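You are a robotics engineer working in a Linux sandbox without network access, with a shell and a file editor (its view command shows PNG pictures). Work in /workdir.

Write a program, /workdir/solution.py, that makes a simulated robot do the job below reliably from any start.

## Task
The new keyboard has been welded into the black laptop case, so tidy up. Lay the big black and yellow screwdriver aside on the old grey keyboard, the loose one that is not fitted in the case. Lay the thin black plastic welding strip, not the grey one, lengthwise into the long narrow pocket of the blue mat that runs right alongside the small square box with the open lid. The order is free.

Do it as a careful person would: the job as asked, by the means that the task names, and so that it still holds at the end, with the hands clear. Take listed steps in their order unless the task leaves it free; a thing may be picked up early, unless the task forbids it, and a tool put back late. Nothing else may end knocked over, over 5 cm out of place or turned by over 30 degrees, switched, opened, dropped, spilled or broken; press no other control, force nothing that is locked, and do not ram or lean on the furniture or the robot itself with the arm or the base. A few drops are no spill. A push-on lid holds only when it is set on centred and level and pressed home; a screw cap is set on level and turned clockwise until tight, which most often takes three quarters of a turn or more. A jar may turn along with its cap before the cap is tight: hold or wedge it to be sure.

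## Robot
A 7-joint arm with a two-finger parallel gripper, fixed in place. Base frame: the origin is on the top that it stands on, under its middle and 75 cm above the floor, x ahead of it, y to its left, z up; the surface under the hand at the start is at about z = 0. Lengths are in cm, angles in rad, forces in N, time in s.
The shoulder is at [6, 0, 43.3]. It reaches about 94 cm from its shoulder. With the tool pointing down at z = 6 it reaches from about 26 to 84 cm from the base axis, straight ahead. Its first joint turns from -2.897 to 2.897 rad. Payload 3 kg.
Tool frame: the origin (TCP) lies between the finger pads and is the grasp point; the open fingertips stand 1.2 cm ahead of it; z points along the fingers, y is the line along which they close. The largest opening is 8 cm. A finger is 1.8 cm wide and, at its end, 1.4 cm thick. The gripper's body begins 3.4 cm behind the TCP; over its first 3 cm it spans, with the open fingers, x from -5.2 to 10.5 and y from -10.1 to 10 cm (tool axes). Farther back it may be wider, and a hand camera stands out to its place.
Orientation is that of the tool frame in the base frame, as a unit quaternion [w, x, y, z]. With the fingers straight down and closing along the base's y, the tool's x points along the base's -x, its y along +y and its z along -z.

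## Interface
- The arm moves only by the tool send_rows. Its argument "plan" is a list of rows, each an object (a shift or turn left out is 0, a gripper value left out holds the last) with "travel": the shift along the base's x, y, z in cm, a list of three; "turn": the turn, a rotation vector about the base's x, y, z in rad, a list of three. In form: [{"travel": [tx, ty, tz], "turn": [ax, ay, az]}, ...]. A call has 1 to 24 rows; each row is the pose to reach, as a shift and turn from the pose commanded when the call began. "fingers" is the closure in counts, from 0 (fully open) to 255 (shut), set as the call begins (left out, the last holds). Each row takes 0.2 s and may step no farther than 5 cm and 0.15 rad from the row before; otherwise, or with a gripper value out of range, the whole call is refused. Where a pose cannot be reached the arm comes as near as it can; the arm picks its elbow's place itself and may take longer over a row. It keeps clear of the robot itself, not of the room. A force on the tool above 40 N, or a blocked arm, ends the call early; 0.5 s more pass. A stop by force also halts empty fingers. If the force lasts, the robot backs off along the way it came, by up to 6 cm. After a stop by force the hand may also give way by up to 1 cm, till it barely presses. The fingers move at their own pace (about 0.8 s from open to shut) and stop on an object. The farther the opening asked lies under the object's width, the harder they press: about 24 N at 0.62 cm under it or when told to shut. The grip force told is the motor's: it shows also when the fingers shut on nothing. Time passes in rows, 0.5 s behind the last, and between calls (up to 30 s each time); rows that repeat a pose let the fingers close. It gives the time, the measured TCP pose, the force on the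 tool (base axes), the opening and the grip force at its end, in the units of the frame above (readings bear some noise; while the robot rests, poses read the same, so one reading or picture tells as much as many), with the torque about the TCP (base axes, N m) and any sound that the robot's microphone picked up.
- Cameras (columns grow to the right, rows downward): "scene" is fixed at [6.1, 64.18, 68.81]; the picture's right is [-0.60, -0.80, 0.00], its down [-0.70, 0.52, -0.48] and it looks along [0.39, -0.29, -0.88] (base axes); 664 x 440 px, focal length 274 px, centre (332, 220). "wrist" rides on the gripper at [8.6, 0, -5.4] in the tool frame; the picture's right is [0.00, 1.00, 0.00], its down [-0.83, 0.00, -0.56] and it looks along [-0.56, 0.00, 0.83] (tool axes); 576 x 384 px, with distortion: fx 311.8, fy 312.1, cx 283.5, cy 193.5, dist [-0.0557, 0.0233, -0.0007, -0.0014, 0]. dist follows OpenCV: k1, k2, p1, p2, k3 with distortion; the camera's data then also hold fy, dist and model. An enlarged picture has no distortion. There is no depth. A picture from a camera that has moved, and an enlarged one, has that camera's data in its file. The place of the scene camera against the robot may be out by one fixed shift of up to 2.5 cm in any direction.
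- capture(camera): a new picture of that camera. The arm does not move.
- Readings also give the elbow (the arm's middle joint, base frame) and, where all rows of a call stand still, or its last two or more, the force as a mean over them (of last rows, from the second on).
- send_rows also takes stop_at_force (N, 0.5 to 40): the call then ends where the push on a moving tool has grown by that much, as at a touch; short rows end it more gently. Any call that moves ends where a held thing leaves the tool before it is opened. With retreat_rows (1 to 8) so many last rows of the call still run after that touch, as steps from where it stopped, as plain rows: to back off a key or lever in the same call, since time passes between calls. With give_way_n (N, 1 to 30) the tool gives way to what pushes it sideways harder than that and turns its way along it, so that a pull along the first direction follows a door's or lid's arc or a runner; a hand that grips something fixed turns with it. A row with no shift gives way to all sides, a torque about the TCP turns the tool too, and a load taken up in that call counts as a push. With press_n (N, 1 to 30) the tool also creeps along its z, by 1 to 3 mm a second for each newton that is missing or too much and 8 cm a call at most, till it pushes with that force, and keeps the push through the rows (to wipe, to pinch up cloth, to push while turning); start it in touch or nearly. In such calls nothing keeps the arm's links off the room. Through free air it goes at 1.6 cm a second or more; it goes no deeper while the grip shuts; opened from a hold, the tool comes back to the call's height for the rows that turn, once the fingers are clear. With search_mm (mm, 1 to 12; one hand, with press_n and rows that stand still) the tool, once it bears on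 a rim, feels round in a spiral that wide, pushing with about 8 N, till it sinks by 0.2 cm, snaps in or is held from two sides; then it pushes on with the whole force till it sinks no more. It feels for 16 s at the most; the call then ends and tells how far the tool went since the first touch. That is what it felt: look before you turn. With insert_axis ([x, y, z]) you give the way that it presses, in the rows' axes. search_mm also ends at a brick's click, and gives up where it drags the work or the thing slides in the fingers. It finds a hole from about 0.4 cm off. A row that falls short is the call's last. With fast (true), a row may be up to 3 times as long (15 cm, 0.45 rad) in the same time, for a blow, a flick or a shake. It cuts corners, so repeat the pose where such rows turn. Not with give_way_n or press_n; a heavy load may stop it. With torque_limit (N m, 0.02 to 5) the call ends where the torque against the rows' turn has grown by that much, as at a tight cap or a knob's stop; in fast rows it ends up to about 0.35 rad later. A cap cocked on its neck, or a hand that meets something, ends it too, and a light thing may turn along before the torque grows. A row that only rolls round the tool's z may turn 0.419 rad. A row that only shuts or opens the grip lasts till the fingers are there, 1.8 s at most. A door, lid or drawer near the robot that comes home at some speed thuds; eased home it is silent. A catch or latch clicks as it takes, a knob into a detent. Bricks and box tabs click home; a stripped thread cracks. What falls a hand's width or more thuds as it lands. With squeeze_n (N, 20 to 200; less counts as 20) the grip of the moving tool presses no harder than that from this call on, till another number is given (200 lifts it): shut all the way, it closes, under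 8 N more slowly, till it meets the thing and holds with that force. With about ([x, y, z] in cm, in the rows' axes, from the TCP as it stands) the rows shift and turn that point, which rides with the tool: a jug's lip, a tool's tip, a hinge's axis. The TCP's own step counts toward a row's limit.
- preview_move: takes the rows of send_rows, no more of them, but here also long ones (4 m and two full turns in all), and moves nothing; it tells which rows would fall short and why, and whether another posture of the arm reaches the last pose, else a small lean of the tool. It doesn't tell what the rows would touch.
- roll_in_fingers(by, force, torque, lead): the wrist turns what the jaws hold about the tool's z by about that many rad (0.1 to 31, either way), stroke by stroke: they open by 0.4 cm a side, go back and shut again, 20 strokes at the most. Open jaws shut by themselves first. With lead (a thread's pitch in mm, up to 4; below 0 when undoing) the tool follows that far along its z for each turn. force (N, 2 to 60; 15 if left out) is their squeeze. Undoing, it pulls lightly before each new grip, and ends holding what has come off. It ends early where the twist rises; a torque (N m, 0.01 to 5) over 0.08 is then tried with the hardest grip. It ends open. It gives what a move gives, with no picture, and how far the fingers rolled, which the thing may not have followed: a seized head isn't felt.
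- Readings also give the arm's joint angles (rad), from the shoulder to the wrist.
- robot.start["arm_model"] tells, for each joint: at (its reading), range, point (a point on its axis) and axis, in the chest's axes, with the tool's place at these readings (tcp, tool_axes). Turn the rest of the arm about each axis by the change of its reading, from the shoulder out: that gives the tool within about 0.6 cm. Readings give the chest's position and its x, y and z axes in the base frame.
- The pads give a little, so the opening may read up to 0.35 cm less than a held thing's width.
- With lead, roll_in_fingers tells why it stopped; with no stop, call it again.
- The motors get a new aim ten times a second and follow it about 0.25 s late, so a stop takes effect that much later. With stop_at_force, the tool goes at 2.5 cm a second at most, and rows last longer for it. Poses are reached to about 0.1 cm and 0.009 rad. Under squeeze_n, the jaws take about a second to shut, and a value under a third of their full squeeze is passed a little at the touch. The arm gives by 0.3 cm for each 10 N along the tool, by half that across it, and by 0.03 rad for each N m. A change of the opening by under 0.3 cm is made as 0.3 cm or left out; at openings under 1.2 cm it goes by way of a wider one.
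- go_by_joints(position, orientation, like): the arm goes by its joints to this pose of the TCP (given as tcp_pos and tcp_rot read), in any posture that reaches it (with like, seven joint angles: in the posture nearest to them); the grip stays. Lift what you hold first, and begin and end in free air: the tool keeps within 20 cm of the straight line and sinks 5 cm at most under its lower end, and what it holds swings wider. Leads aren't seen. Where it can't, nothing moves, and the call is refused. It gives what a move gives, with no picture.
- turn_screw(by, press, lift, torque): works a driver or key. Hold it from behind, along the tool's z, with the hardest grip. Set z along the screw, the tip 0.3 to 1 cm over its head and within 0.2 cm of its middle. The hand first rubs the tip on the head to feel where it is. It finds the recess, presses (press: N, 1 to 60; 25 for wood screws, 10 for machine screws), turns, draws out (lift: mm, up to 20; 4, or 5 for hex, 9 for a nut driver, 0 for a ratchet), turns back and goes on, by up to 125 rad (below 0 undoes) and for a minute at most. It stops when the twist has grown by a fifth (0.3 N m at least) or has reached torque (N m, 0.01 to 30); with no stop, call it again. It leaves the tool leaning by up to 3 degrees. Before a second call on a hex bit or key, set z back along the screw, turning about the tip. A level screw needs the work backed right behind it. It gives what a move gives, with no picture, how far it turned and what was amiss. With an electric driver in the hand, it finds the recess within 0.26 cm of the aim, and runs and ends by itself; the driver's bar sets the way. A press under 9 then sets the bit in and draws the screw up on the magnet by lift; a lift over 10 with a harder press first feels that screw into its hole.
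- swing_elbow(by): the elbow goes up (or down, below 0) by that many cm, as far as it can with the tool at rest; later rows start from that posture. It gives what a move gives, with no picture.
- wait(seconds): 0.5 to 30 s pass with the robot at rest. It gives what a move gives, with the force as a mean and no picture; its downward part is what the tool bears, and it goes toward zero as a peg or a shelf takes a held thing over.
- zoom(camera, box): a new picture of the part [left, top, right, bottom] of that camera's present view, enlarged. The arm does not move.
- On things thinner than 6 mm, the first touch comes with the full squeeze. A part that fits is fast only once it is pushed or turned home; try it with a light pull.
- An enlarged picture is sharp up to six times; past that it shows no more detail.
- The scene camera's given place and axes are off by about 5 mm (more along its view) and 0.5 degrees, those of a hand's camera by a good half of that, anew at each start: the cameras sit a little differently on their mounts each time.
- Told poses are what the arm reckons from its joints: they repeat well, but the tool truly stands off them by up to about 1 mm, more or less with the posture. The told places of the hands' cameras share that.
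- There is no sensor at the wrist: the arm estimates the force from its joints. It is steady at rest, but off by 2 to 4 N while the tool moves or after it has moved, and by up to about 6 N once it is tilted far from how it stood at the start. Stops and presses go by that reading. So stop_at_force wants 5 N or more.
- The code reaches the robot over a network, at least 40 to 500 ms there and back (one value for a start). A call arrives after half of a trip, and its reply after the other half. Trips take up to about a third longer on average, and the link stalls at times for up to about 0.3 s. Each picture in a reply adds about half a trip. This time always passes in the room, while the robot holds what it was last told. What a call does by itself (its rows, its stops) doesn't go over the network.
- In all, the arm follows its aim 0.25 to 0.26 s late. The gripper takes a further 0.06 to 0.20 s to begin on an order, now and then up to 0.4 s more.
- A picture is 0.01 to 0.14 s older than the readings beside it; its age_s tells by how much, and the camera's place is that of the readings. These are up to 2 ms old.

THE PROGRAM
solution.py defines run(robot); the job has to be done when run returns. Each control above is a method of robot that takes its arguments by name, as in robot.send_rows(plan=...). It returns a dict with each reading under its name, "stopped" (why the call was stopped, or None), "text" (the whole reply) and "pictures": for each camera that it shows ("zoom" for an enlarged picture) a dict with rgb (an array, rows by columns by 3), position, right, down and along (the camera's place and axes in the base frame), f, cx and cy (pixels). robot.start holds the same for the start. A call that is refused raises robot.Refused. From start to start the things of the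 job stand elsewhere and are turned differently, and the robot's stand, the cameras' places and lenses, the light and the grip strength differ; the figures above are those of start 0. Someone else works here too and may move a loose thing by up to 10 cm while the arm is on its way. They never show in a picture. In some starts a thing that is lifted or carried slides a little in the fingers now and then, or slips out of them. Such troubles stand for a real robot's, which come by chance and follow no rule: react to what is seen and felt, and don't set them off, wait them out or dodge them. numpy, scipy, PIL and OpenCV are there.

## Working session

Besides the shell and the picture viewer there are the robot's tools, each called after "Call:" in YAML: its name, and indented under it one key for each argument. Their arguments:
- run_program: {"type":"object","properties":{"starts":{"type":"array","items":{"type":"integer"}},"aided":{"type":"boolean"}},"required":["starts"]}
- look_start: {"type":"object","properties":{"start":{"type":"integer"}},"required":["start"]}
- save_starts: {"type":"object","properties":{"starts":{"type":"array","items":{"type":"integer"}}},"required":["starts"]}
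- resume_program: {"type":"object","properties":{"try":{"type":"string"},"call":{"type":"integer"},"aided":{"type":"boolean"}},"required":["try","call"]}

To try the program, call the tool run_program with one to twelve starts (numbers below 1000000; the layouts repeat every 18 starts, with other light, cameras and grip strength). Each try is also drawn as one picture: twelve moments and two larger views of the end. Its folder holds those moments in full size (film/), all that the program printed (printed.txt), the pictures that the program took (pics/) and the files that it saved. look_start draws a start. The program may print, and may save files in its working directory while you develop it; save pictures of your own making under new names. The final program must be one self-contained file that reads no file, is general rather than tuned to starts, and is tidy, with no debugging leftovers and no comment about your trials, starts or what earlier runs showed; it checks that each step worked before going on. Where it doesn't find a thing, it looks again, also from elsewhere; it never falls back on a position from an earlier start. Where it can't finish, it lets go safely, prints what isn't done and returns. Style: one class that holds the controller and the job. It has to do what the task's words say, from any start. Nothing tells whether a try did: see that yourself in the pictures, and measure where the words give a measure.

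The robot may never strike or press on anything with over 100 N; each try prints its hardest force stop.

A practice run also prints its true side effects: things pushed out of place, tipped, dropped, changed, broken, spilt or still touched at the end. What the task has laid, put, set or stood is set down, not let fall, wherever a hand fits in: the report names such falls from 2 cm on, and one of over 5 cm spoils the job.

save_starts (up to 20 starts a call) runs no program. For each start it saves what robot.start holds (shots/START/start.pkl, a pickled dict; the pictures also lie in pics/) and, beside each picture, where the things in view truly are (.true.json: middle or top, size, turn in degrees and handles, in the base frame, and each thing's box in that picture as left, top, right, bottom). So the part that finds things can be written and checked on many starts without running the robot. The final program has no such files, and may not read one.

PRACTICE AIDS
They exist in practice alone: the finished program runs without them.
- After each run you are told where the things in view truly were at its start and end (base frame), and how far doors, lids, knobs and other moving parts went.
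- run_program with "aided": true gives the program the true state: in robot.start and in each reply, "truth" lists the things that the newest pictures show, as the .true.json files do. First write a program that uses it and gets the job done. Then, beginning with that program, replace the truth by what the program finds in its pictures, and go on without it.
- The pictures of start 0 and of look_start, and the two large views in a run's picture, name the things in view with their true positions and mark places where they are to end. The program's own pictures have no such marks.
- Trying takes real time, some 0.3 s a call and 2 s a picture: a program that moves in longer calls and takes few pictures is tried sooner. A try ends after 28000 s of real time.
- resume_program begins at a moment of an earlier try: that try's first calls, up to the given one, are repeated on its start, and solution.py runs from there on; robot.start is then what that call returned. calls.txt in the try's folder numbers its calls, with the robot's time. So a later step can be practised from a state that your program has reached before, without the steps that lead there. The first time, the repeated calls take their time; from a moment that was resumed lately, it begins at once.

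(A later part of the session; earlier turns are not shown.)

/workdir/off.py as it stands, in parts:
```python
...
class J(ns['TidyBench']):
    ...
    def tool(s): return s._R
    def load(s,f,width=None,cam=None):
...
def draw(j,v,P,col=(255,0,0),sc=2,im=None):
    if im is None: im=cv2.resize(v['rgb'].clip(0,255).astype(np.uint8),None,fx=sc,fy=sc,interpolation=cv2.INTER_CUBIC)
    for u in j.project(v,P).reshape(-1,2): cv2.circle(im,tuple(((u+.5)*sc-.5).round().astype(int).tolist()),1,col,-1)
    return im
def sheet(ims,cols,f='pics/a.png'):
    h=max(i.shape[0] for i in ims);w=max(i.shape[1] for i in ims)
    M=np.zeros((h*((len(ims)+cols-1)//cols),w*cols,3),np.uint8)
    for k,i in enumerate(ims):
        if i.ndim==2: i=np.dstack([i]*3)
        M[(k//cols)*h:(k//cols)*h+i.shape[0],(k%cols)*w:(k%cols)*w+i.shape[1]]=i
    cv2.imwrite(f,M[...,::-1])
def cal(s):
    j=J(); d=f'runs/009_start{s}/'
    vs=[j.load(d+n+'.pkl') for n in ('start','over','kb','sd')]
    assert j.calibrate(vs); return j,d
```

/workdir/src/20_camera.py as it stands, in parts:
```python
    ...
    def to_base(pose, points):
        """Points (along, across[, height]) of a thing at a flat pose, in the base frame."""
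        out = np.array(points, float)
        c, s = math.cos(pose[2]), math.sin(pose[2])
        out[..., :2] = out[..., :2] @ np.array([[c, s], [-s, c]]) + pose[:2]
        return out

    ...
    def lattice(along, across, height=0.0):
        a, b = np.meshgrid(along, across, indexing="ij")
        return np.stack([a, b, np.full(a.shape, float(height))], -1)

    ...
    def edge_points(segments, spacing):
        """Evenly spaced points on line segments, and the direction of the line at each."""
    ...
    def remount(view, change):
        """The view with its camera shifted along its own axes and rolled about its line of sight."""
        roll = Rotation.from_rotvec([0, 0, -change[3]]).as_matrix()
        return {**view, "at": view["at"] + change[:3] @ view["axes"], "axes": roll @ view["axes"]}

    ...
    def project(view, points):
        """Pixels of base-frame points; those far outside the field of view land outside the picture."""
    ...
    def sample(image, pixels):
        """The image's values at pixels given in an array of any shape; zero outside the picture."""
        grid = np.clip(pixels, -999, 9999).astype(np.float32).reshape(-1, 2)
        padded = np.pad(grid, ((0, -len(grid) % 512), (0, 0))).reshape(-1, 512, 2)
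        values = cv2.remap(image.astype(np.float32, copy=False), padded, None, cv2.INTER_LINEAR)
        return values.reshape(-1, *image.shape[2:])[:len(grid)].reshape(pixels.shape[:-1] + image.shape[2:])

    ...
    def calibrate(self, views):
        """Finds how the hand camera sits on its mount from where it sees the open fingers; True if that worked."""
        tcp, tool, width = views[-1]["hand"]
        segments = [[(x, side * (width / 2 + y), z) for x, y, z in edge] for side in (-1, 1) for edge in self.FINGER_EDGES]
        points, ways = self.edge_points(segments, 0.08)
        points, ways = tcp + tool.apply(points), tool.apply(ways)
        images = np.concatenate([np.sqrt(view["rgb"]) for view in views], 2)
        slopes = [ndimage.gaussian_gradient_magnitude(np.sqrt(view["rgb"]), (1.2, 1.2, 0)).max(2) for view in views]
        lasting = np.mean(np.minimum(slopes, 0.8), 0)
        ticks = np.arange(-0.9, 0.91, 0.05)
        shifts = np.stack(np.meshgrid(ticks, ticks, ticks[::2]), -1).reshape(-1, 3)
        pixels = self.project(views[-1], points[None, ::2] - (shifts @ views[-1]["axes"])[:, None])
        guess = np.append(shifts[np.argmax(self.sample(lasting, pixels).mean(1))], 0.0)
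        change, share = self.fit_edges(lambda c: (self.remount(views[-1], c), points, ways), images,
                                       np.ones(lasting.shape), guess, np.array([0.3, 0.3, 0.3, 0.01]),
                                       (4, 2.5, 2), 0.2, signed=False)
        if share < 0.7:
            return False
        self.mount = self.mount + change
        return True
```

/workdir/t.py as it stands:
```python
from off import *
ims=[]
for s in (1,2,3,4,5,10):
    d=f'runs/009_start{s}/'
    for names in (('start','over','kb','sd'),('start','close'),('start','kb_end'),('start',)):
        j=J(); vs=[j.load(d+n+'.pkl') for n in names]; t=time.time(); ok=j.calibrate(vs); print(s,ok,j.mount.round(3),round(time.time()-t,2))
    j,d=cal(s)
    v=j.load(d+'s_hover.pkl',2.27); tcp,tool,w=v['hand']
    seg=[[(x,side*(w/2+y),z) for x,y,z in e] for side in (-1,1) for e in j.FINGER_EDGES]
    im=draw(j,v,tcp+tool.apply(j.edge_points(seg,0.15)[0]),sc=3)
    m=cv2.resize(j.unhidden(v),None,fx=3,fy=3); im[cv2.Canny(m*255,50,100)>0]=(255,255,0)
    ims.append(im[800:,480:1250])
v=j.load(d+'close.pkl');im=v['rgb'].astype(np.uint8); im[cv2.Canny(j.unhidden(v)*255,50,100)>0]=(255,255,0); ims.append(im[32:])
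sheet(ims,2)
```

View /workdir/pics/b.png

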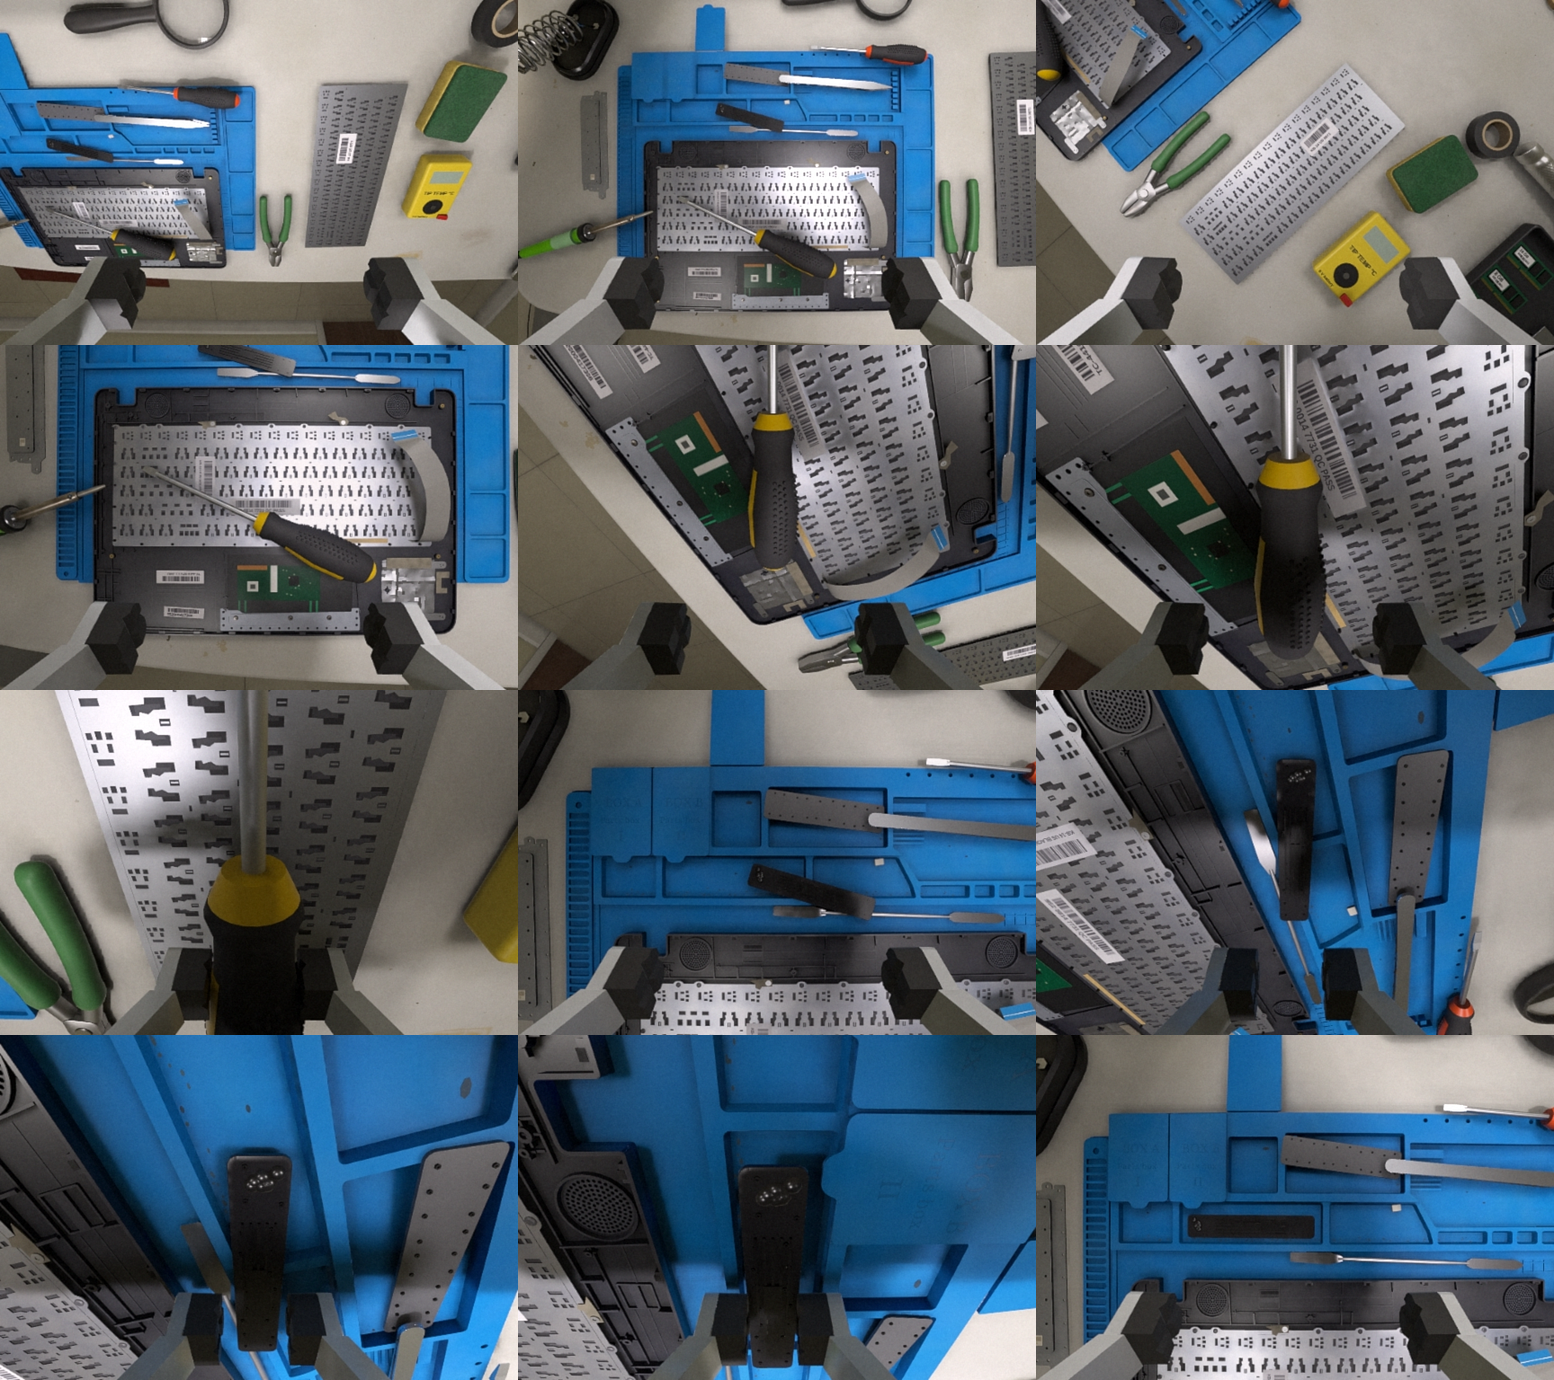

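```bash
cd /workdir; cat > t1.py <<'E'
from off import *
ims=[]
for s in (1,2,3,4,5,10):
    d=f'runs/009_start{s}/'
    j=J(); vs=[j.load(d+n+'.pkl') for n in ('start','over','kb','sd')]
    orig=j.fit_edges
    def fe(model,image,mask,guess,*a,**k):
        r=orig(model,image,mask,guess,*a,**k); print(s,guess.round(2),r); j.res=(guess,r[0]); return r
    j.fit_edges=fe
    j.calibrate(vs)
    v=vs[2]; tcp,tool,w=v['hand']
    seg=[[(x,side*(w/2+y),z) for x,y,z in e] for side in (-1,1) for e in j.FINGER_EDGES]
    P=tcp+tool.apply(j.edge_points(seg,0.15)[0])
    im=draw(j,j.remount(v,j.res[0]),P,sc=5)
    im=draw(j,j.remount(v,j.res[1]),P,(0,255,0),sc=5,im=im)
    ims.append(np.hstack([im[1350:1900,350:950],im[1350:1900,1900:2500]]))
sheet(ims[:4],1)
E
python t1.py
```

```text
1 [-0.9 -0.9 -0.9  0. ] (array([-0.90610468, -0.76894508, -0.86729876, -0.00646364]), 0.6037735849056604)
2 [-0.9 -0.9 -0.9  0. ] (array([-1.00426635, -0.80103207, -0.72319937, -0.00917071]), 0.6037735849056604)
3 [-0.9 -0.9 -0.9  0. ] (array([-1.06809149, -0.85450914, -0.94693992, -0.02046459]), 0.5094339622641509)
4 [-0.9 -0.9 -0.9  0. ] (array([-0.93781324, -0.77192863, -0.82779977, -0.0014799 ]), 0.6320754716981132)
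5 [-0.9 -0.9 -0.9  0. ] (array([-1.01188394, -0.77385894, -0.76904365, -0.00917306]), 0.5094339622641509)
10 [-0.9 -0.9 -0.9  0. ] (array([-0.92231581, -1.03791838, -1.24946652, -0.00310229]), 0.4716981132075472)
```

View /workdir/pics/a.png

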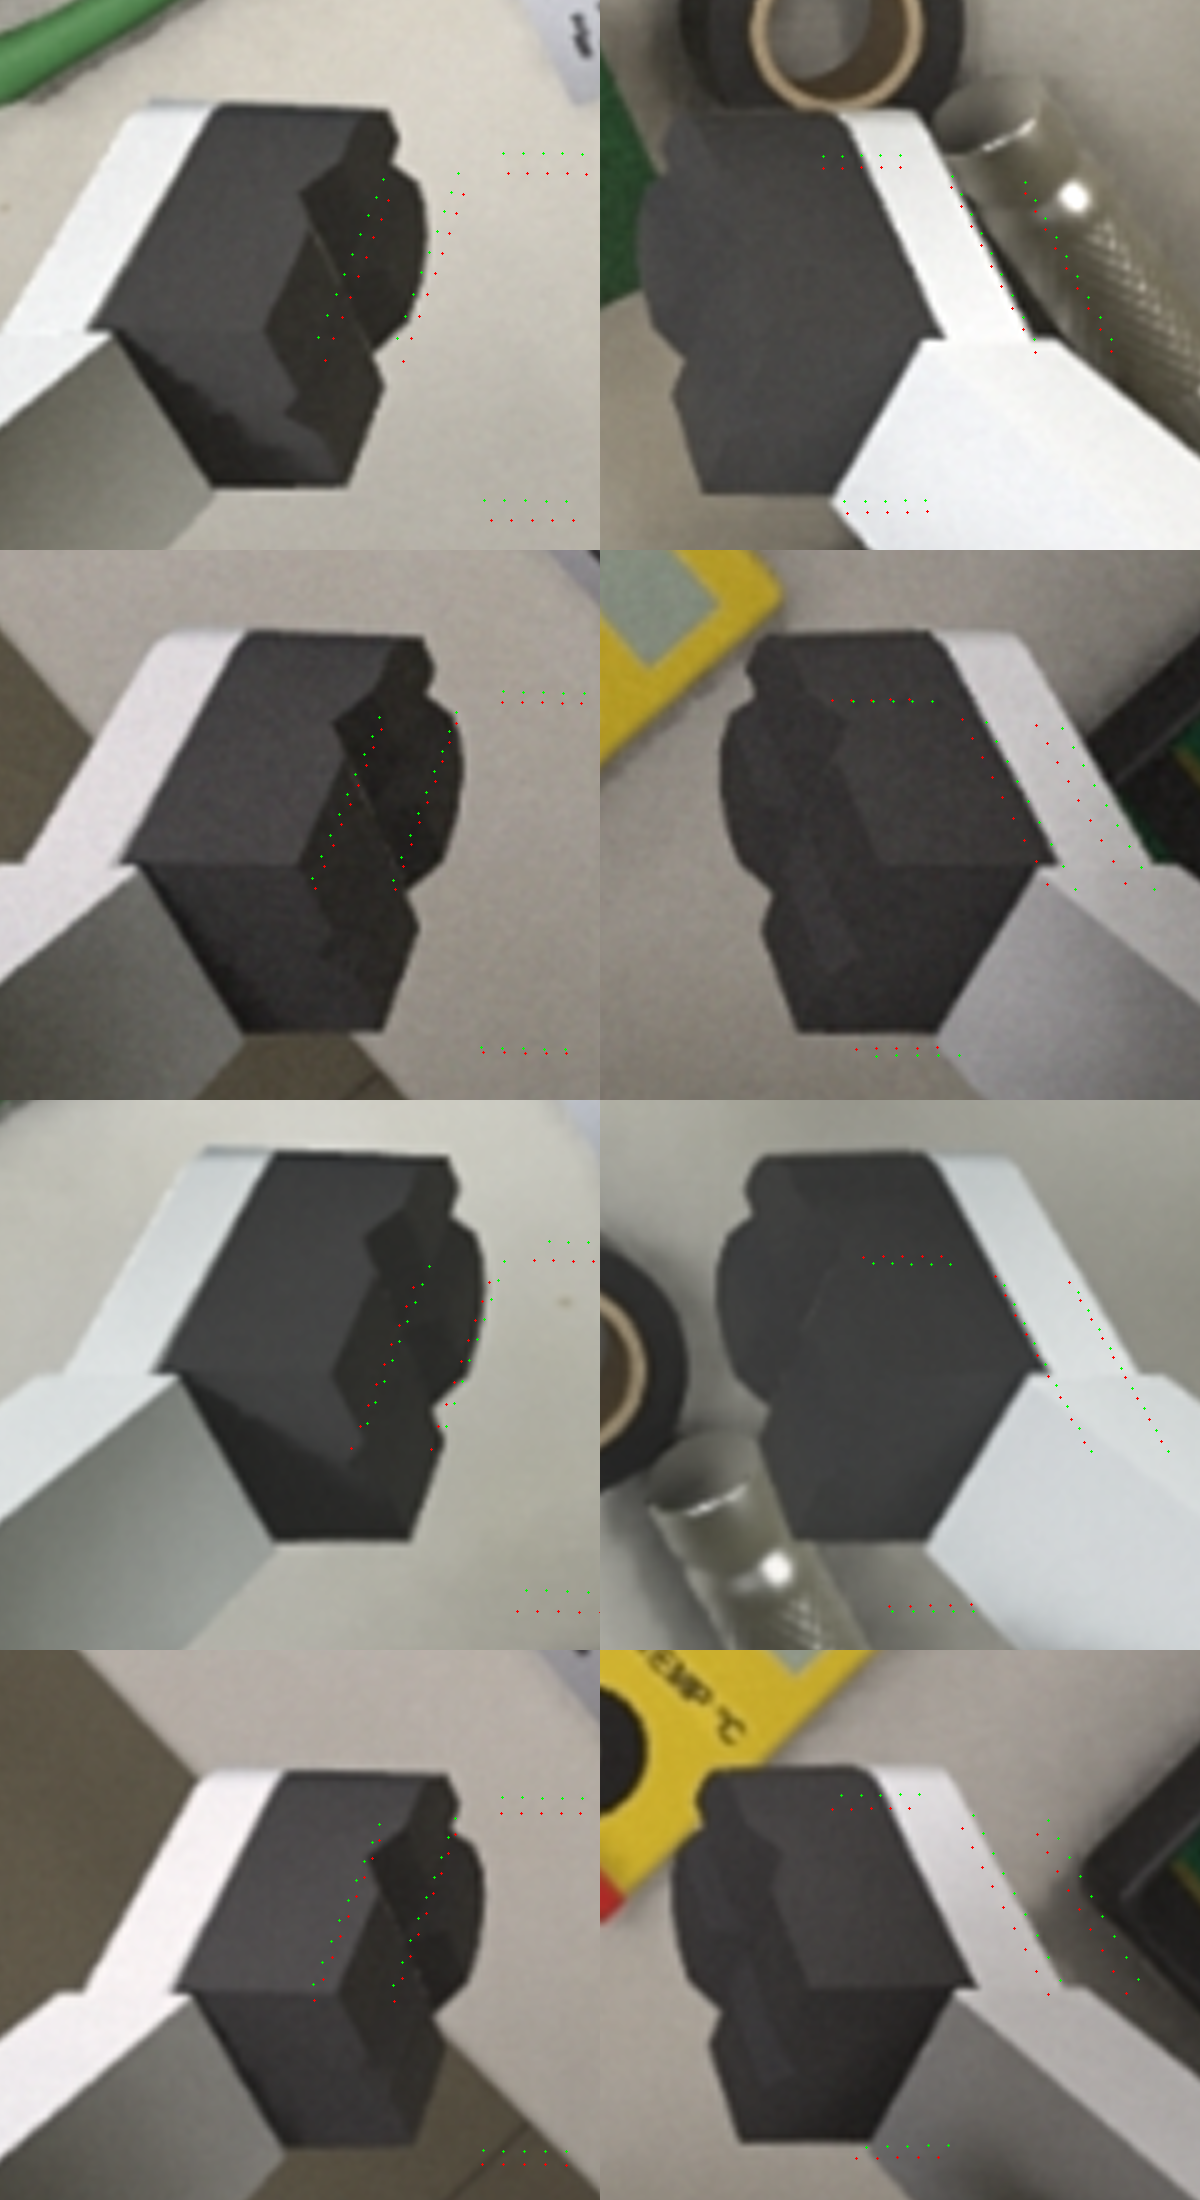

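```bash
cd /workdir; sed -i 's/slopes = \[ndimage.gaussian_gradient_magnitude(np.sqrt(view\["rgb"\]), (1.2, 1.2, 0)).max(2) for view in views\]/slopes = [ndimage.gaussian_gradient_magnitude(np.sqrt(view["rgb"].mean(2)), 1.2) for view in views]/' src/20_camera.py; python t1.py
```

```text
1 [ 0.35 -0.15  0.1   0.  ] (array([ 0.29761917, -0.13257703,  0.14314467, -0.00554812]), 1.0)
2 [-0.1  -0.05  0.4   0.  ] (array([-7.88106807e-02, -2.71077538e-02,  4.32693524e-01, -1.93229513e-05]), 0.9905660377358491)
3 [0.1  0.15 0.2  0.  ] (array([ 0.07332932,  0.15041289,  0.19412677, -0.00075858]), 1.0)
4 [ 0.  -0.4 -0.2  0. ] (array([ 0.02014509, -0.38967727, -0.21286454,  0.00207073]), 1.0)
5 [ 0.  -0.2 -0.5  0. ] (array([ 0.00244978, -0.18187675, -0.50705587,  0.00317365]), 1.0)
10 [-0.55 -0.35  0.    0.  ] (array([-0.50321168, -0.35310031,  0.00595109,  0.00389605]), 1.0)
```

View /workdir/pics/a.png

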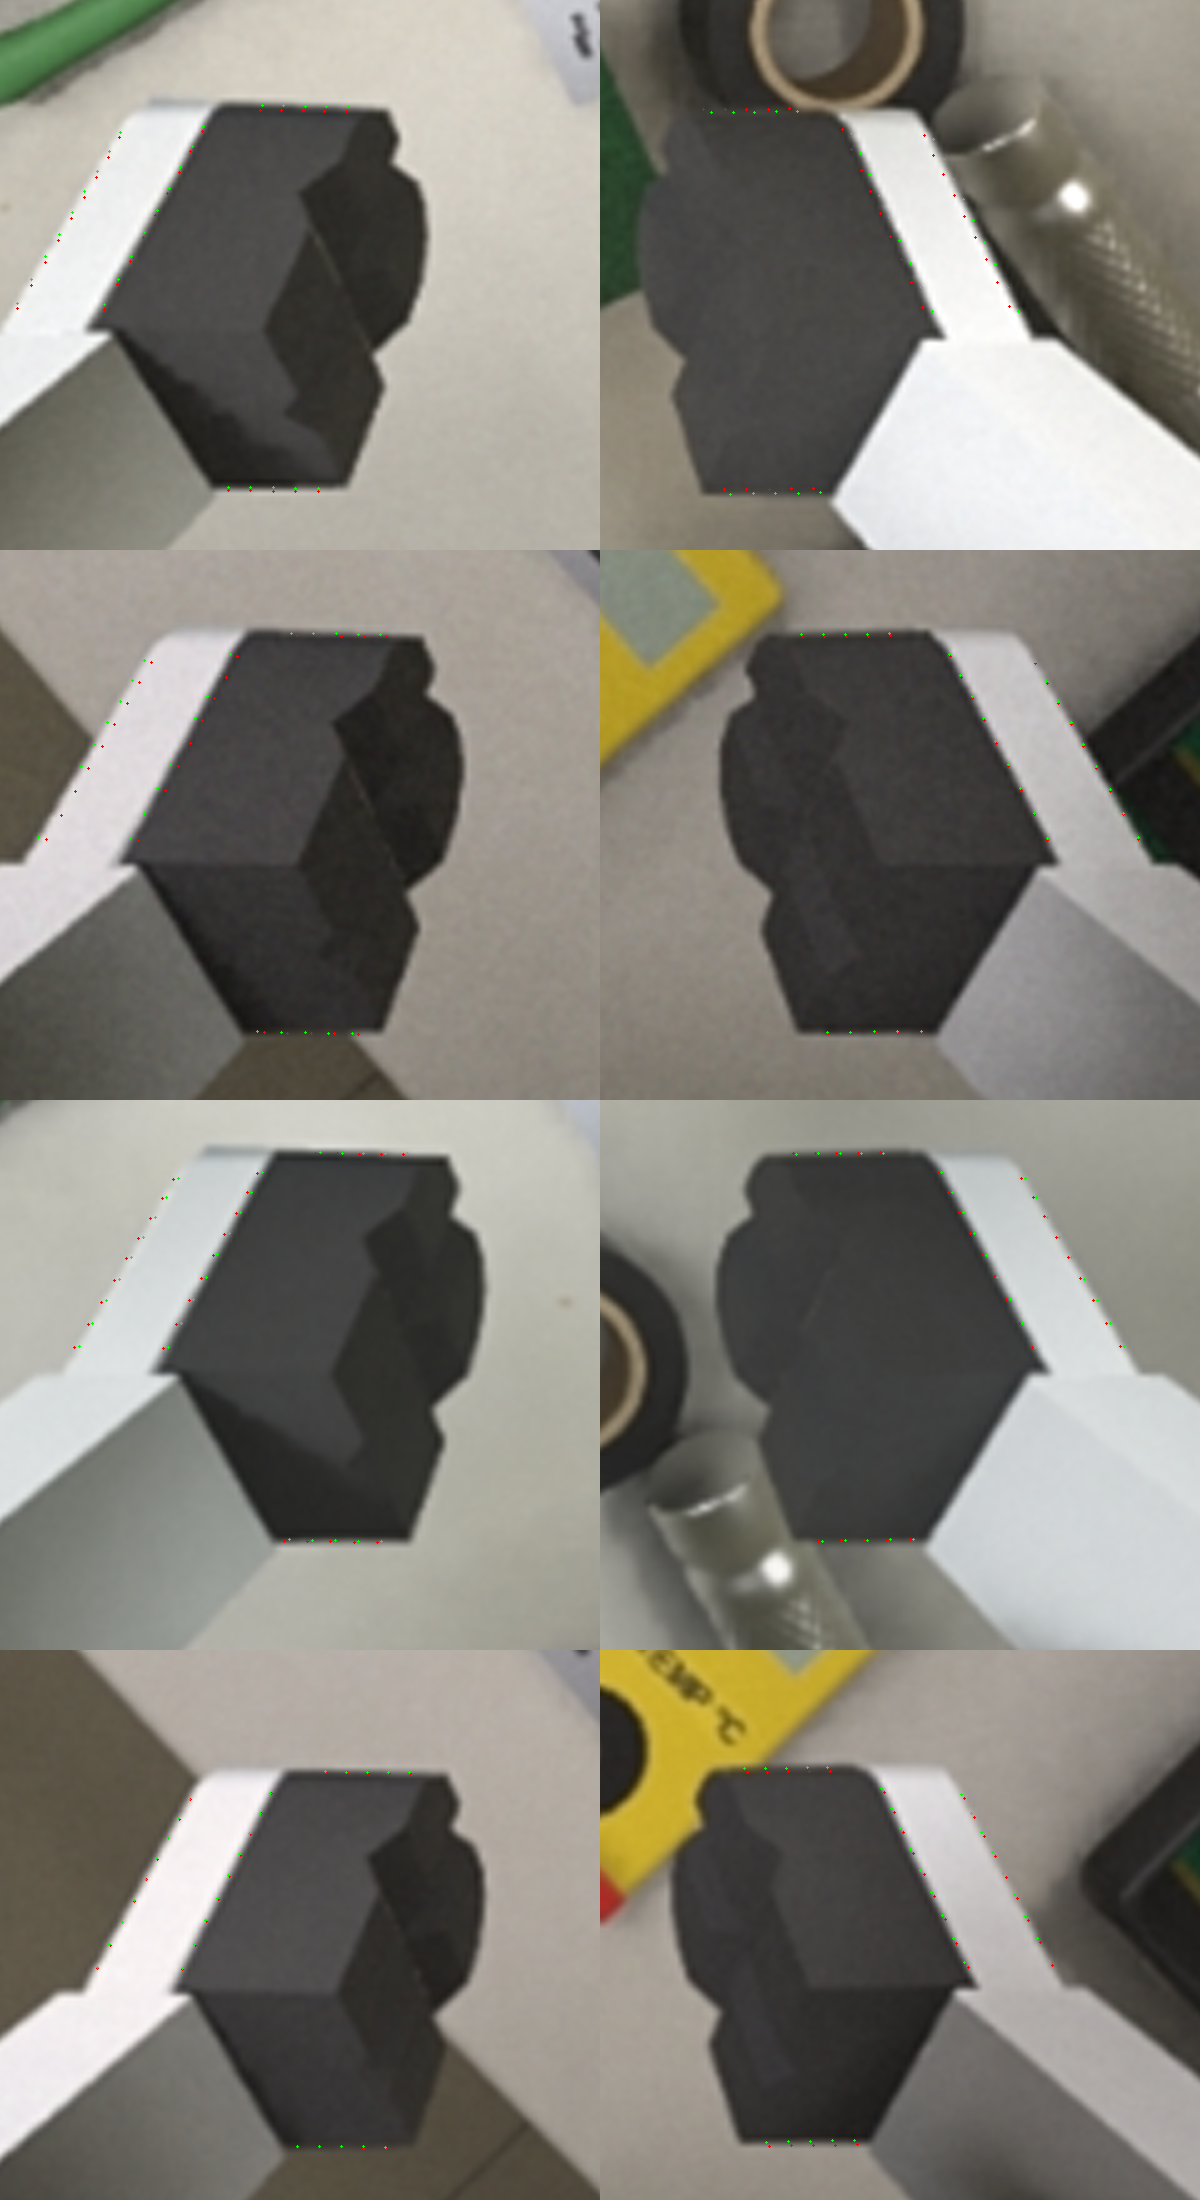

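```bash
cd /workdir; python t.py; cat > t2.py <<'E'
from off import *
for s in range(18):
    j=J(); v=j.load(f'shots/{s}/start.pkl',cam='wrist'); print(s,j.calibrate([v]),j.mount.round(2), v['rgb'].shape, v['focal'], v['lens'])
E
python t2.py
```

```text
1 True [ 0.298 -0.133  0.143 -0.006] 0.3
1 True [ 0.293 -0.131  0.142 -0.007] 0.14
1 True [ 0.293 -0.136  0.145 -0.007] 0.15
1 True [ 0.289 -0.145  0.131 -0.007] 0.13
2 True [-0.079 -0.027  0.433 -0.   ] 0.15
2 True [-0.079 -0.027  0.433 -0.   ] 0.12
2 True [-0.081 -0.028  0.435 -0.   ] 0.11
2 True [-0.023 -0.06   0.469  0.009] 0.09
3 True [ 0.073  0.15   0.194 -0.001] 0.13
3 True [ 0.066  0.154  0.191 -0.002] 0.12
3 True [ 0.071  0.149  0.198 -0.001] 0.13
3 True [ 0.058  0.149  0.189 -0.003] 0.1
4 True [ 0.02  -0.39  -0.213  0.002] 0.16
4 True [ 0.028 -0.401 -0.228  0.003] 0.16
4 True [ 0.021 -0.4   -0.231  0.002] 0.15
4 True [ 0.034 -0.398 -0.213  0.004] 0.14
5 True [ 0.002 -0.182 -0.507  0.003] 0.17
5 True [-0.005 -0.19  -0.527  0.002] 0.12
5 True [ 0.    -0.192 -0.518  0.002] 0.11
5 True [-0.01  -0.186 -0.508  0.001] 0.11
10 True [-0.503 -0.353  0.006  0.004] 0.13
10 True [-0.506 -0.352  0.003  0.004] 0.11
10 True [-0.506 -0.354  0.007  0.003] 0.11
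10 True [-0.51  -0.357  0.005  0.003] 0.09
0 True [-0.11 -0.09  0.06 -0.  ] (384, 576, 3) [311.8 312.1] [-0.0557  0.0233 -0.0007 -0.0014  0.    ]
1 True [ 0.29 -0.14  0.13 -0.01] (384, 576, 3) [311.8 312.1] [-0.0557  0.0233 -0.0007 -0.0014  0.    ]
2 True [-0.02 -0.06  0.47  0.01] (384, 576, 3) [311.8 312.1] [-0.0557  0.0233 -0.0007 -0.0014  0.    ]
3 True [ 0.06  0.15  0.19 -0.  ] (384, 576, 3) [311.8 312.1] [-0.0557  0.0233 -0.0007 -0.0014  0.    ]
4 True [ 0.03 -0.4  -0.21  0.  ] (384, 576, 3) [311.8 312.1] [-0.0557  0.0233 -0.0007 -0.0014  0.    ]
5 True [-0.01 -0.19 -0.51  0.  ] (384, 576, 3) [311.8 312.1] [-0.0557  0.0233 -0.0007 -0.0014  0.    ]
6 True [ 0.09  0.08 -0.52 -0.  ] (384, 576, 3) [311.8 312.1] [-0.0557  0.0233 -0.0007 -0.0014  0.    ]
7 True [ 0.28 -0.17  0.22 -0.  ] (384, 576, 3) [311.8 312.1] [-0.0557  0.0233 -0.0007 -0.0014  0.    ]
8 True [-0.09  0.06 -0.26 -0.  ] (384, 576, 3) [311.8 312.1] [-0.0557  0.0233 -0.0007 -0.0014  0.    ]
9 True [-0.42 -0.4   0.06 -0.  ] (384, 576, 3) [311.8 312.1] [-0.0557  0.0233 -0.0007 -0.0014  0.    ]
10 True [-0.51 -0.36  0.01  0.  ] (384, 576, 3) [311.8 312.1] [-0.0557  0.0233 -0.0007 -0.0014  0.    ]
11 True [-0.07 -0.13  0.04  0.  ] (384, 576, 3) [311.8 312.1] [-0.0557  0.0233 -0.0007 -0.0014  0.    ]
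12 True [-0.03  0.08 -0.37  0.01] (384, 576, 3) [311.8 312.1] [-0.0557  0.0233 -0.0007 -0.0014  0.    ]
13 True [0.16 0.24 0.88 0.01] (384, 576, 3) [311.8 312.1] [-0.0557  0.0233 -0.0007 -0.0014  0.    ]
14 True [ 0.24 -0.07  0.49  0.  ] (384, 576, 3) [311.8 312.1] [-0.0557  0.0233 -0.0007 -0.0014  0.    ]
15 True [ 0.08 -0.07 -0.26  0.01] (384, 576, 3) [311.8 312.1] [-0.0557  0.0233 -0.0007 -0.0014  0.    ]
16 True [-0.02  0.31 -0.31 -0.  ] (384, 576, 3) [311.8 312.1] [-0.0557  0.0233 -0.0007 -0.0014  0.    ]
17 True [0.06 0.22 0.59 0.  ] (384, 576, 3) [311.8 312.1] [-0.0557  0.0233 -0.0007 -0.0014  0.    ]
```

View /workdir/pics/a.png

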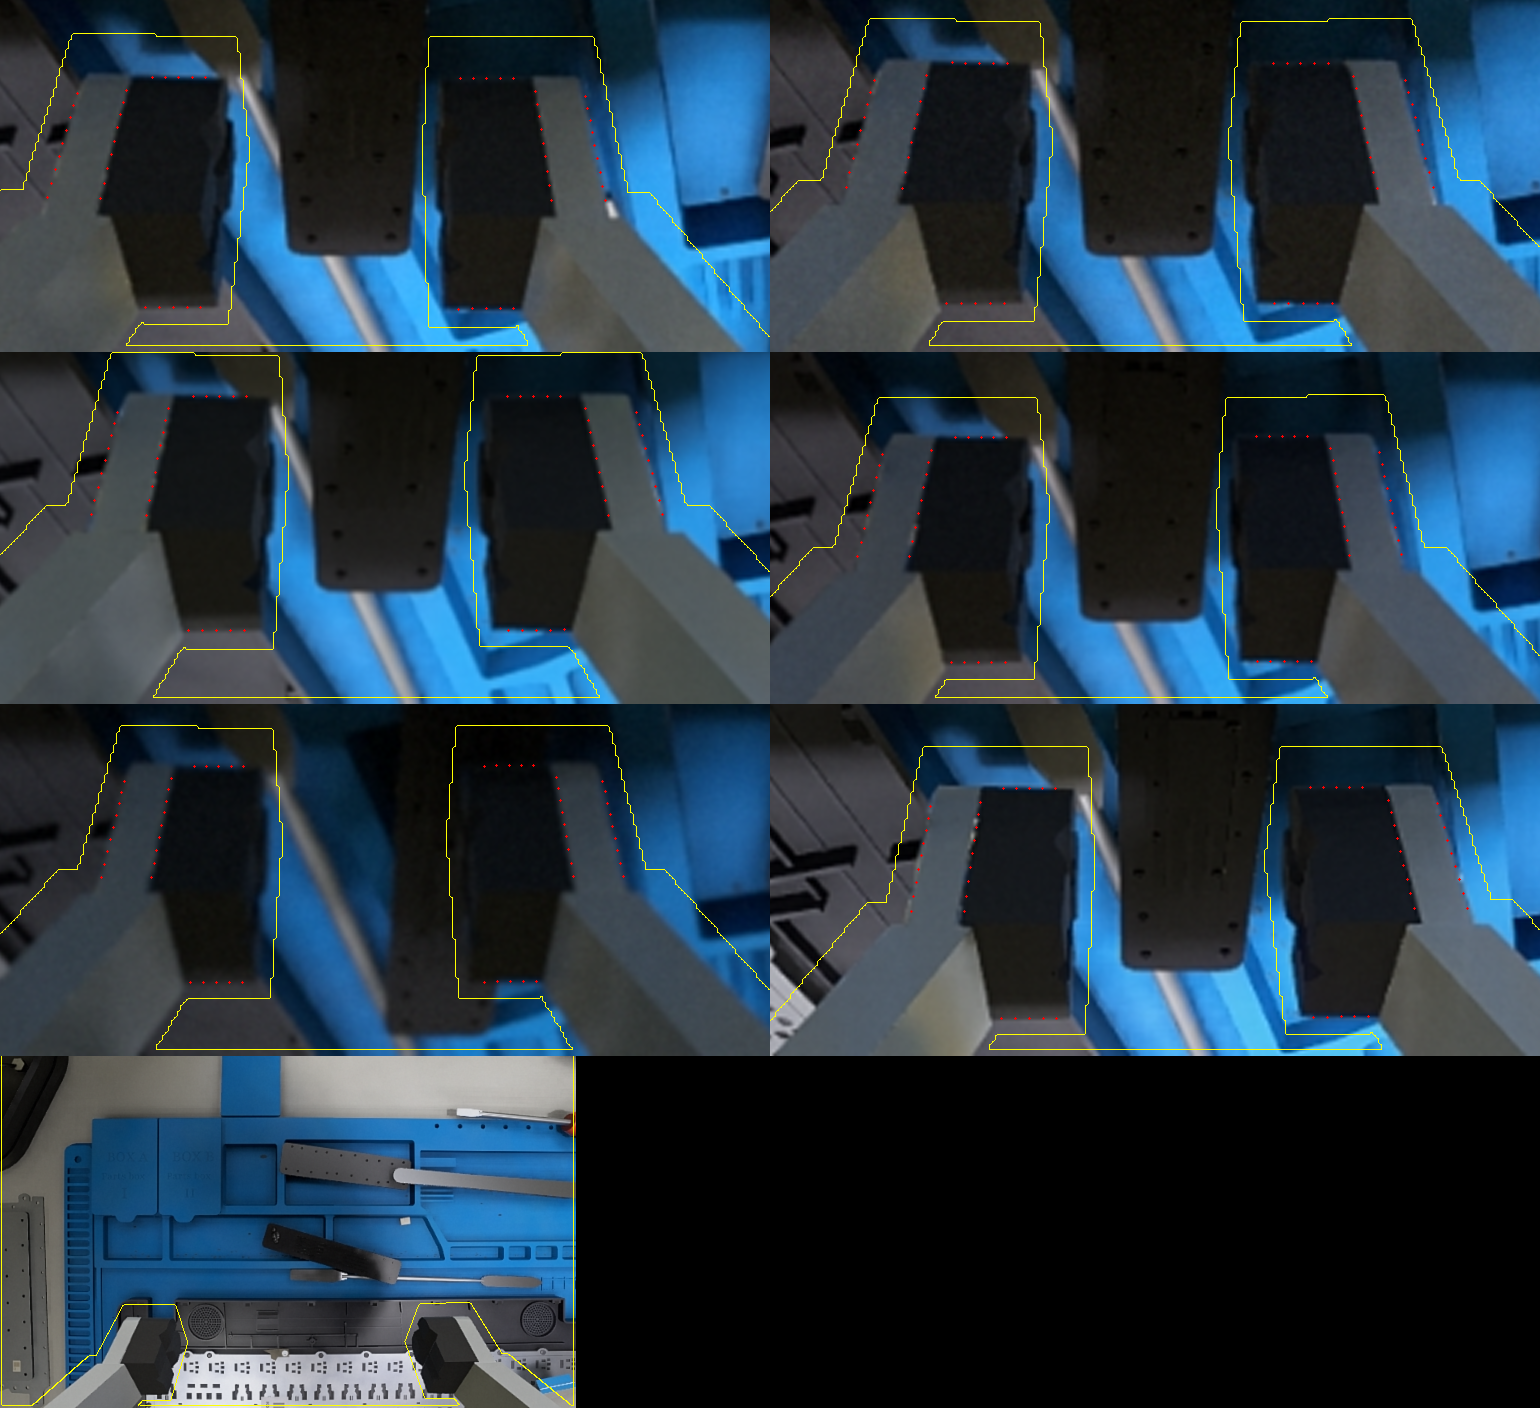

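```bash
cd /workdir; cat > t3.py <<'E'
import json,glob
H={}
for s in range(18):
    T={}
    for f in glob.glob(f'shots/{s}/pics/*.true.json'):
        d=json.load(open(f)); d=d if isinstance(d,list) else d.get('things',d)
        for t in d: T[t['name']]=t
    if s==0: print(T['old laptop keyboard'])
    g=lambda n:(T[n].get('centre',T[n].get('top')),T[n].get('yaw')) if n in T else None
    print(s,g('old laptop keyboard'),g('silicone repair mat'),g('long mat pocket'),g('big flat screwdriver'),g('black plastic strip'))
    for n,t in T.items(): H.setdefault(n,[]).append((t.get('centre',t.get('top')),t.get('size'),t.get('foot_top_z')))
for n,l in H.items():
    import numpy as np
    c=np.array([x[0] for x in l]); print(n,len(l),c.min(0),c.max(0),l[0][1],l[0][2])
E
python t3.py
```

```text
{'name': 'old laptop keyboard', 'centre': [27.9, 47.7, 0.3], 'size': [31.0, 11.6, 0.5], 'yaw': 6.0, 'tilt': 0, 'foot_top_z': [0.0, 0.5], 'box': [282, 207, 396, 319]}
0 ([27.9, 47.7, 0.3], 6.0) ([44.3, 11.7, 0.4], 90.0) ([36.7, 2.3, 0.2], 90.0) ([53.7, 9.0, 2.0], -115.0) ([37.8, 8.2, 0.7], 74.0)
1 ([28.7, 40.2, 0.3], 170.0) ([44.3, 6.7, 0.4], 90.0) ([36.7, -2.7, 0.2], 90.0) ([53.7, 4.0, 2.0], -115.0) ([37.8, 3.2, 0.7], 74.0)
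2 ([43.5, 49.1, 0.3], -178.0) ([44.3, 11.7, 0.4], 90.0) ([36.7, 2.3, 0.2], 90.0) ([53.7, 9.0, 2.0], -115.0) ([37.8, 8.2, 0.7], 74.0)
3 ([21.5, 39.7, 0.3], -176.0) ([44.3, 6.7, 0.4], 90.0) ([36.7, -2.7, 0.2], 90.0) ([53.7, 4.0, 2.0], -115.0) ([37.8, 3.2, 0.7], 74.0)
4 ([47.0, 48.0, 0.3], 176.0) None ([36.7, 2.3, 0.2], 90.0) ([53.7, 9.0, 2.0], -115.0) ([37.8, 8.1, 0.7], 74.0)
5 ([25.0, 46.3, 0.3], 13.0) ([44.3, 11.7, 0.4], 90.0) ([36.7, 2.3, 0.2], 90.0) ([53.7, 9.0, 2.0], -115.0) ([37.8, 8.1, 0.7], 74.0)
6 ([44.5, 48.4, 0.3], 5.0) ([44.3, 11.7, 0.4], 90.0) ([36.7, 2.3, 0.2], 90.0) ([53.7, 9.0, 2.0], -115.0) ([37.8, 8.2, 0.7], 74.0)
7 ([27.9, 40.9, 0.3], 176.0) ([44.3, 6.7, 0.4], 90.0) ([36.7, -2.7, 0.2], 90.0) ([53.7, 4.0, 2.0], -115.0) ([37.8, 3.2, 0.7], 74.0)
8 ([28.5, 36.6, 0.3], 176.0) ([44.3, 6.7, 0.4], 90.0) ([36.7, -2.7, 0.2], 90.0) ([53.7, 4.0, 2.0], -115.0) ([37.8, 3.2, 0.7], 74.0)
9 ([23.2, 46.1, 0.3], 178.0) ([44.3, 11.7, 0.4], 90.0) ([36.7, 2.3, 0.2], 90.0) ([53.7, 9.0, 2.0], -115.0) ([37.8, 8.2, 0.7], 74.0)
10 ([55.6, 50.3, 0.3], -178.0) None ([36.7, 2.3, 0.2], 90.0) ([53.7, 9.0, 2.0], -115.0) ([37.8, 8.1, 0.7], 74.0)
11 ([27.0, 46.3, 0.3], 179.0) None ([36.7, 2.3, 0.2], 90.0) ([53.7, 9.0, 2.0], -115.0) ([37.8, 8.2, 0.7], 74.0)
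12 ([26.2, 49.1, 0.3], -3.0) None ([36.7, 2.3, 0.2], 90.0) ([53.7, 9.0, 2.0], -115.0) ([37.8, 8.1, 0.7], 74.0)
13 ([26.0, 43.9, 0.3], -7.0) ([44.3, 11.7, 0.4], 90.0) ([36.7, 2.3, 0.2], 90.0) ([53.7, 9.0, 2.0], -115.0) ([37.8, 8.1, 0.7], 74.0)
14 ([27.4, 43.5, 0.3], -174.0) ([44.3, 11.7, 0.4], 90.0) ([36.7, 2.3, 0.2], 90.0) ([53.7, 9.0, 2.0], -115.0) ([37.8, 8.2, 0.7], 74.0)
15 ([21.5, 42.8, 0.3], 8.0) ([44.3, 11.7, 0.4], 90.0) ([36.7, 2.3, 0.2], 90.0) ([53.7, 9.0, 2.0], -115.0) ([37.8, 8.2, 0.7], 74.0)
16 ([32.3, 47.2, 0.3], -179.0) ([44.3, 11.7, 0.4], 90.0) ([36.7, 2.3, 0.2], 90.0) ([53.7, 9.0, 2.0], -115.0) ([37.8, 8.2, 0.7], 74.0)
17 ([41.1, 48.2, 0.3], -176.0) ([44.3, 11.7, 0.4], 90.0) ([36.7, 2.3, 0.2], 90.0) ([53.7, 9.0, 2.0], -115.0) ([37.8, 8.1, 0.7], 74.0)
big flat screwdriver 18 [53.7  4.   2. ] [53.7  9.   2. ] [23.3, 3.4, 3.3] [-0.9, 4.9]
old laptop keyboard 18 [21.5 36.6  0.3] [55.6 50.3  0.3] [31.0, 11.6, 0.5] [0.0, 0.5]
black plastic strip 18 [37.8  3.2  0.7] [37.8  8.2  0.7] [9.7, 1.8, 0.2] [0.6, 0.8]
long mat pocket 18 [36.7 -2.7  0.2] [36.7  2.3  0.2] [10.4, 3.0] None
keyboard flat lead end 18 [48.  18.6  3.3] [48.  23.6  3.3] None None
keyboard flat lead 16 [53.3 20.4  2.8] [53.3 25.4  2.8] None None
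pliers 15 [55.1 32.3  0.8] [55.1 37.3  0.8] [17.3, 4.0, 1.6] [-0.2, 1.7]
tweezers arm 17 [33.  14.6  1.1] [33.  19.6  1.1] None None
steel pry tool 18 [39.6  9.4  0.4] [39.6 14.4  0.4] [18.3, 0.8, 0.3] [0.2, 0.5]
small screwdriver 13 [28.9 19.5  1.7] [28.9 24.5  1.7] [15.8, 2.5, 2.4] [0.0, 3.4]
steel tweezers 13 [33.  15.1  0.6] [33.  20.1  0.6] [15.8, 1.1, 0.1] [0.2, 1.0]
new laptop keyboard 12 [49.8  5.7  0.6] [49.8 10.7  0.6] [31.0, 13.0, 0.7] [0.2, 0.9]
laptop top case 12 [52.9  6.   0.6] [52.9 11.   0.6] [35.4, 24.0, 0.9] [0.2, 1.1]
silicone repair mat 14 [44.3  6.7  0.4] [44.3 11.7  0.4] [45.4, 31.6, 0.8] [0.0, 0.8]
grey plastic strip 15 [31.8  4.2  0.6] [31.8  9.2  0.6] [9.1, 2.2, 0.2] [0.2, 1.1]
magnifying glass 8 [20.  17.   0.9] [20.  22.   0.9] [19.0, 8.3, 1.8] [0.0, 1.8]
second parts box lid 9 [32.  -6.6  0.9] [32.  -1.6  0.9] None None
sponge 6 [30.  61.   1.6] [30.  61.   1.6] None None
insulating tape 5 [20. 63.  1.] [20. 63.  1.] [6.2, 6.2, 1.9] [0.0, 1.9]
green soldering iron 5 [ 53.9 -20.    1.4] [ 53.9 -15.    1.4] [22.6, 2.7, 2.7] [-0.8, 3.5]
first parts box lid 4 [ 32.  -11.1   0.9] [32.  -6.1  0.9] None None
tip thermometer 4 [44.  63.   1.6] [44.  63.   1.6] [6.8, 11.0, 3.2] [0.0, 3.2]
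thermometer switch 3 [48.8 65.3  3.1] [48.8 65.3  3.1] None None
steel bracket 2 [ 41.5 -14.2   0.1] [ 41.5 -14.2   0.1] [4.0, 15.4, 0.3] [0.0, 0.3]
third parts box lid 2 [25.   2.5  0.5] [25.   2.5  0.5] None None
soldering iron stand 1 [ 27.  -16.1   4.7] [ 27.  -16.1   4.7] [7.2, 14.3, 9.4] [0.0, 9.4]
small wooden brush 1 [ 0.  55.   0.4] [ 0.  55.   0.4] [13.9, 3.0, 0.7] [0.0, 0.7]
plastic chip 2 [35.5 13.4  0.3] [35.6 13.4  0.3] [0.7, 0.5, 0.2] [0.2, 0.4]
```

```bash
cd /workdir; cat > t4.py <<'E'
from off import *
ims=[]
def grid(im,u,v,step):
    im=im.clip(0,255).astype(np.uint8).copy()
    for k in range(int(np.ceil(u[0])),int(u[-1])+1):
        x=int(round((k-u[0])/step)); 
        cv2.line(im,(x,0),(x,8),(255,255,0)); 
        if k%2==0: cv2.putText(im,str(k),(x-6,20),0,.4,(255,255,0))
        for l in range(int(np.ceil(v[-1])),int(v[0])+1):
            y=int(round((v[0]-l)/step)); im[max(y-1,0):y+2,x:x+1]=(255,0,0); im[y:y+1,max(x-1,0):x+2]=(255,0,0)
    for l in range(int(np.ceil(v[-1])),int(v[0])+1):
        y=int(round((v[0]-l)/step))
        if l%2==0: cv2.putText(im,str(l),(2,y+4),0,.4,(255,255,0))
    return im
acc=[];acc2=[]
for s in (1,2,3,4,10):
    j,d=cal(s); v=j.load(d+'end.pkl'); P=v['truth']['long mat pocket']['top']
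    pose=np.array([P[0],P[1],math.pi/2])
    u=np.arange(-14,17,0.02); w=np.arange(12,-7,-0.02)
    pts=j.to_base(pose,j.lattice(u,w,0.7)).transpose(1,0,2)
    acc.append(j.sample(v['rgb'],j.project(v,pts)))
    v=j.load(d+'over.pkl')
    u2=np.arange(-18,37,0.04); w2=np.arange(18,-30,-0.04)
    pts=j.to_base(pose,j.lattice(u2,w2,0.4)).transpose(1,0,2)
    acc2.append(j.sample(v['rgb'],j.project(v,pts)))
sheet([grid(np.mean(acc,0)*1.3,u,w,0.02)],1)
sheet([grid(np.mean(acc2,0)*1.1,u2,w2,0.04)],1,'pics/b.png')
E
python t4.py
```

```text
(no output)
```

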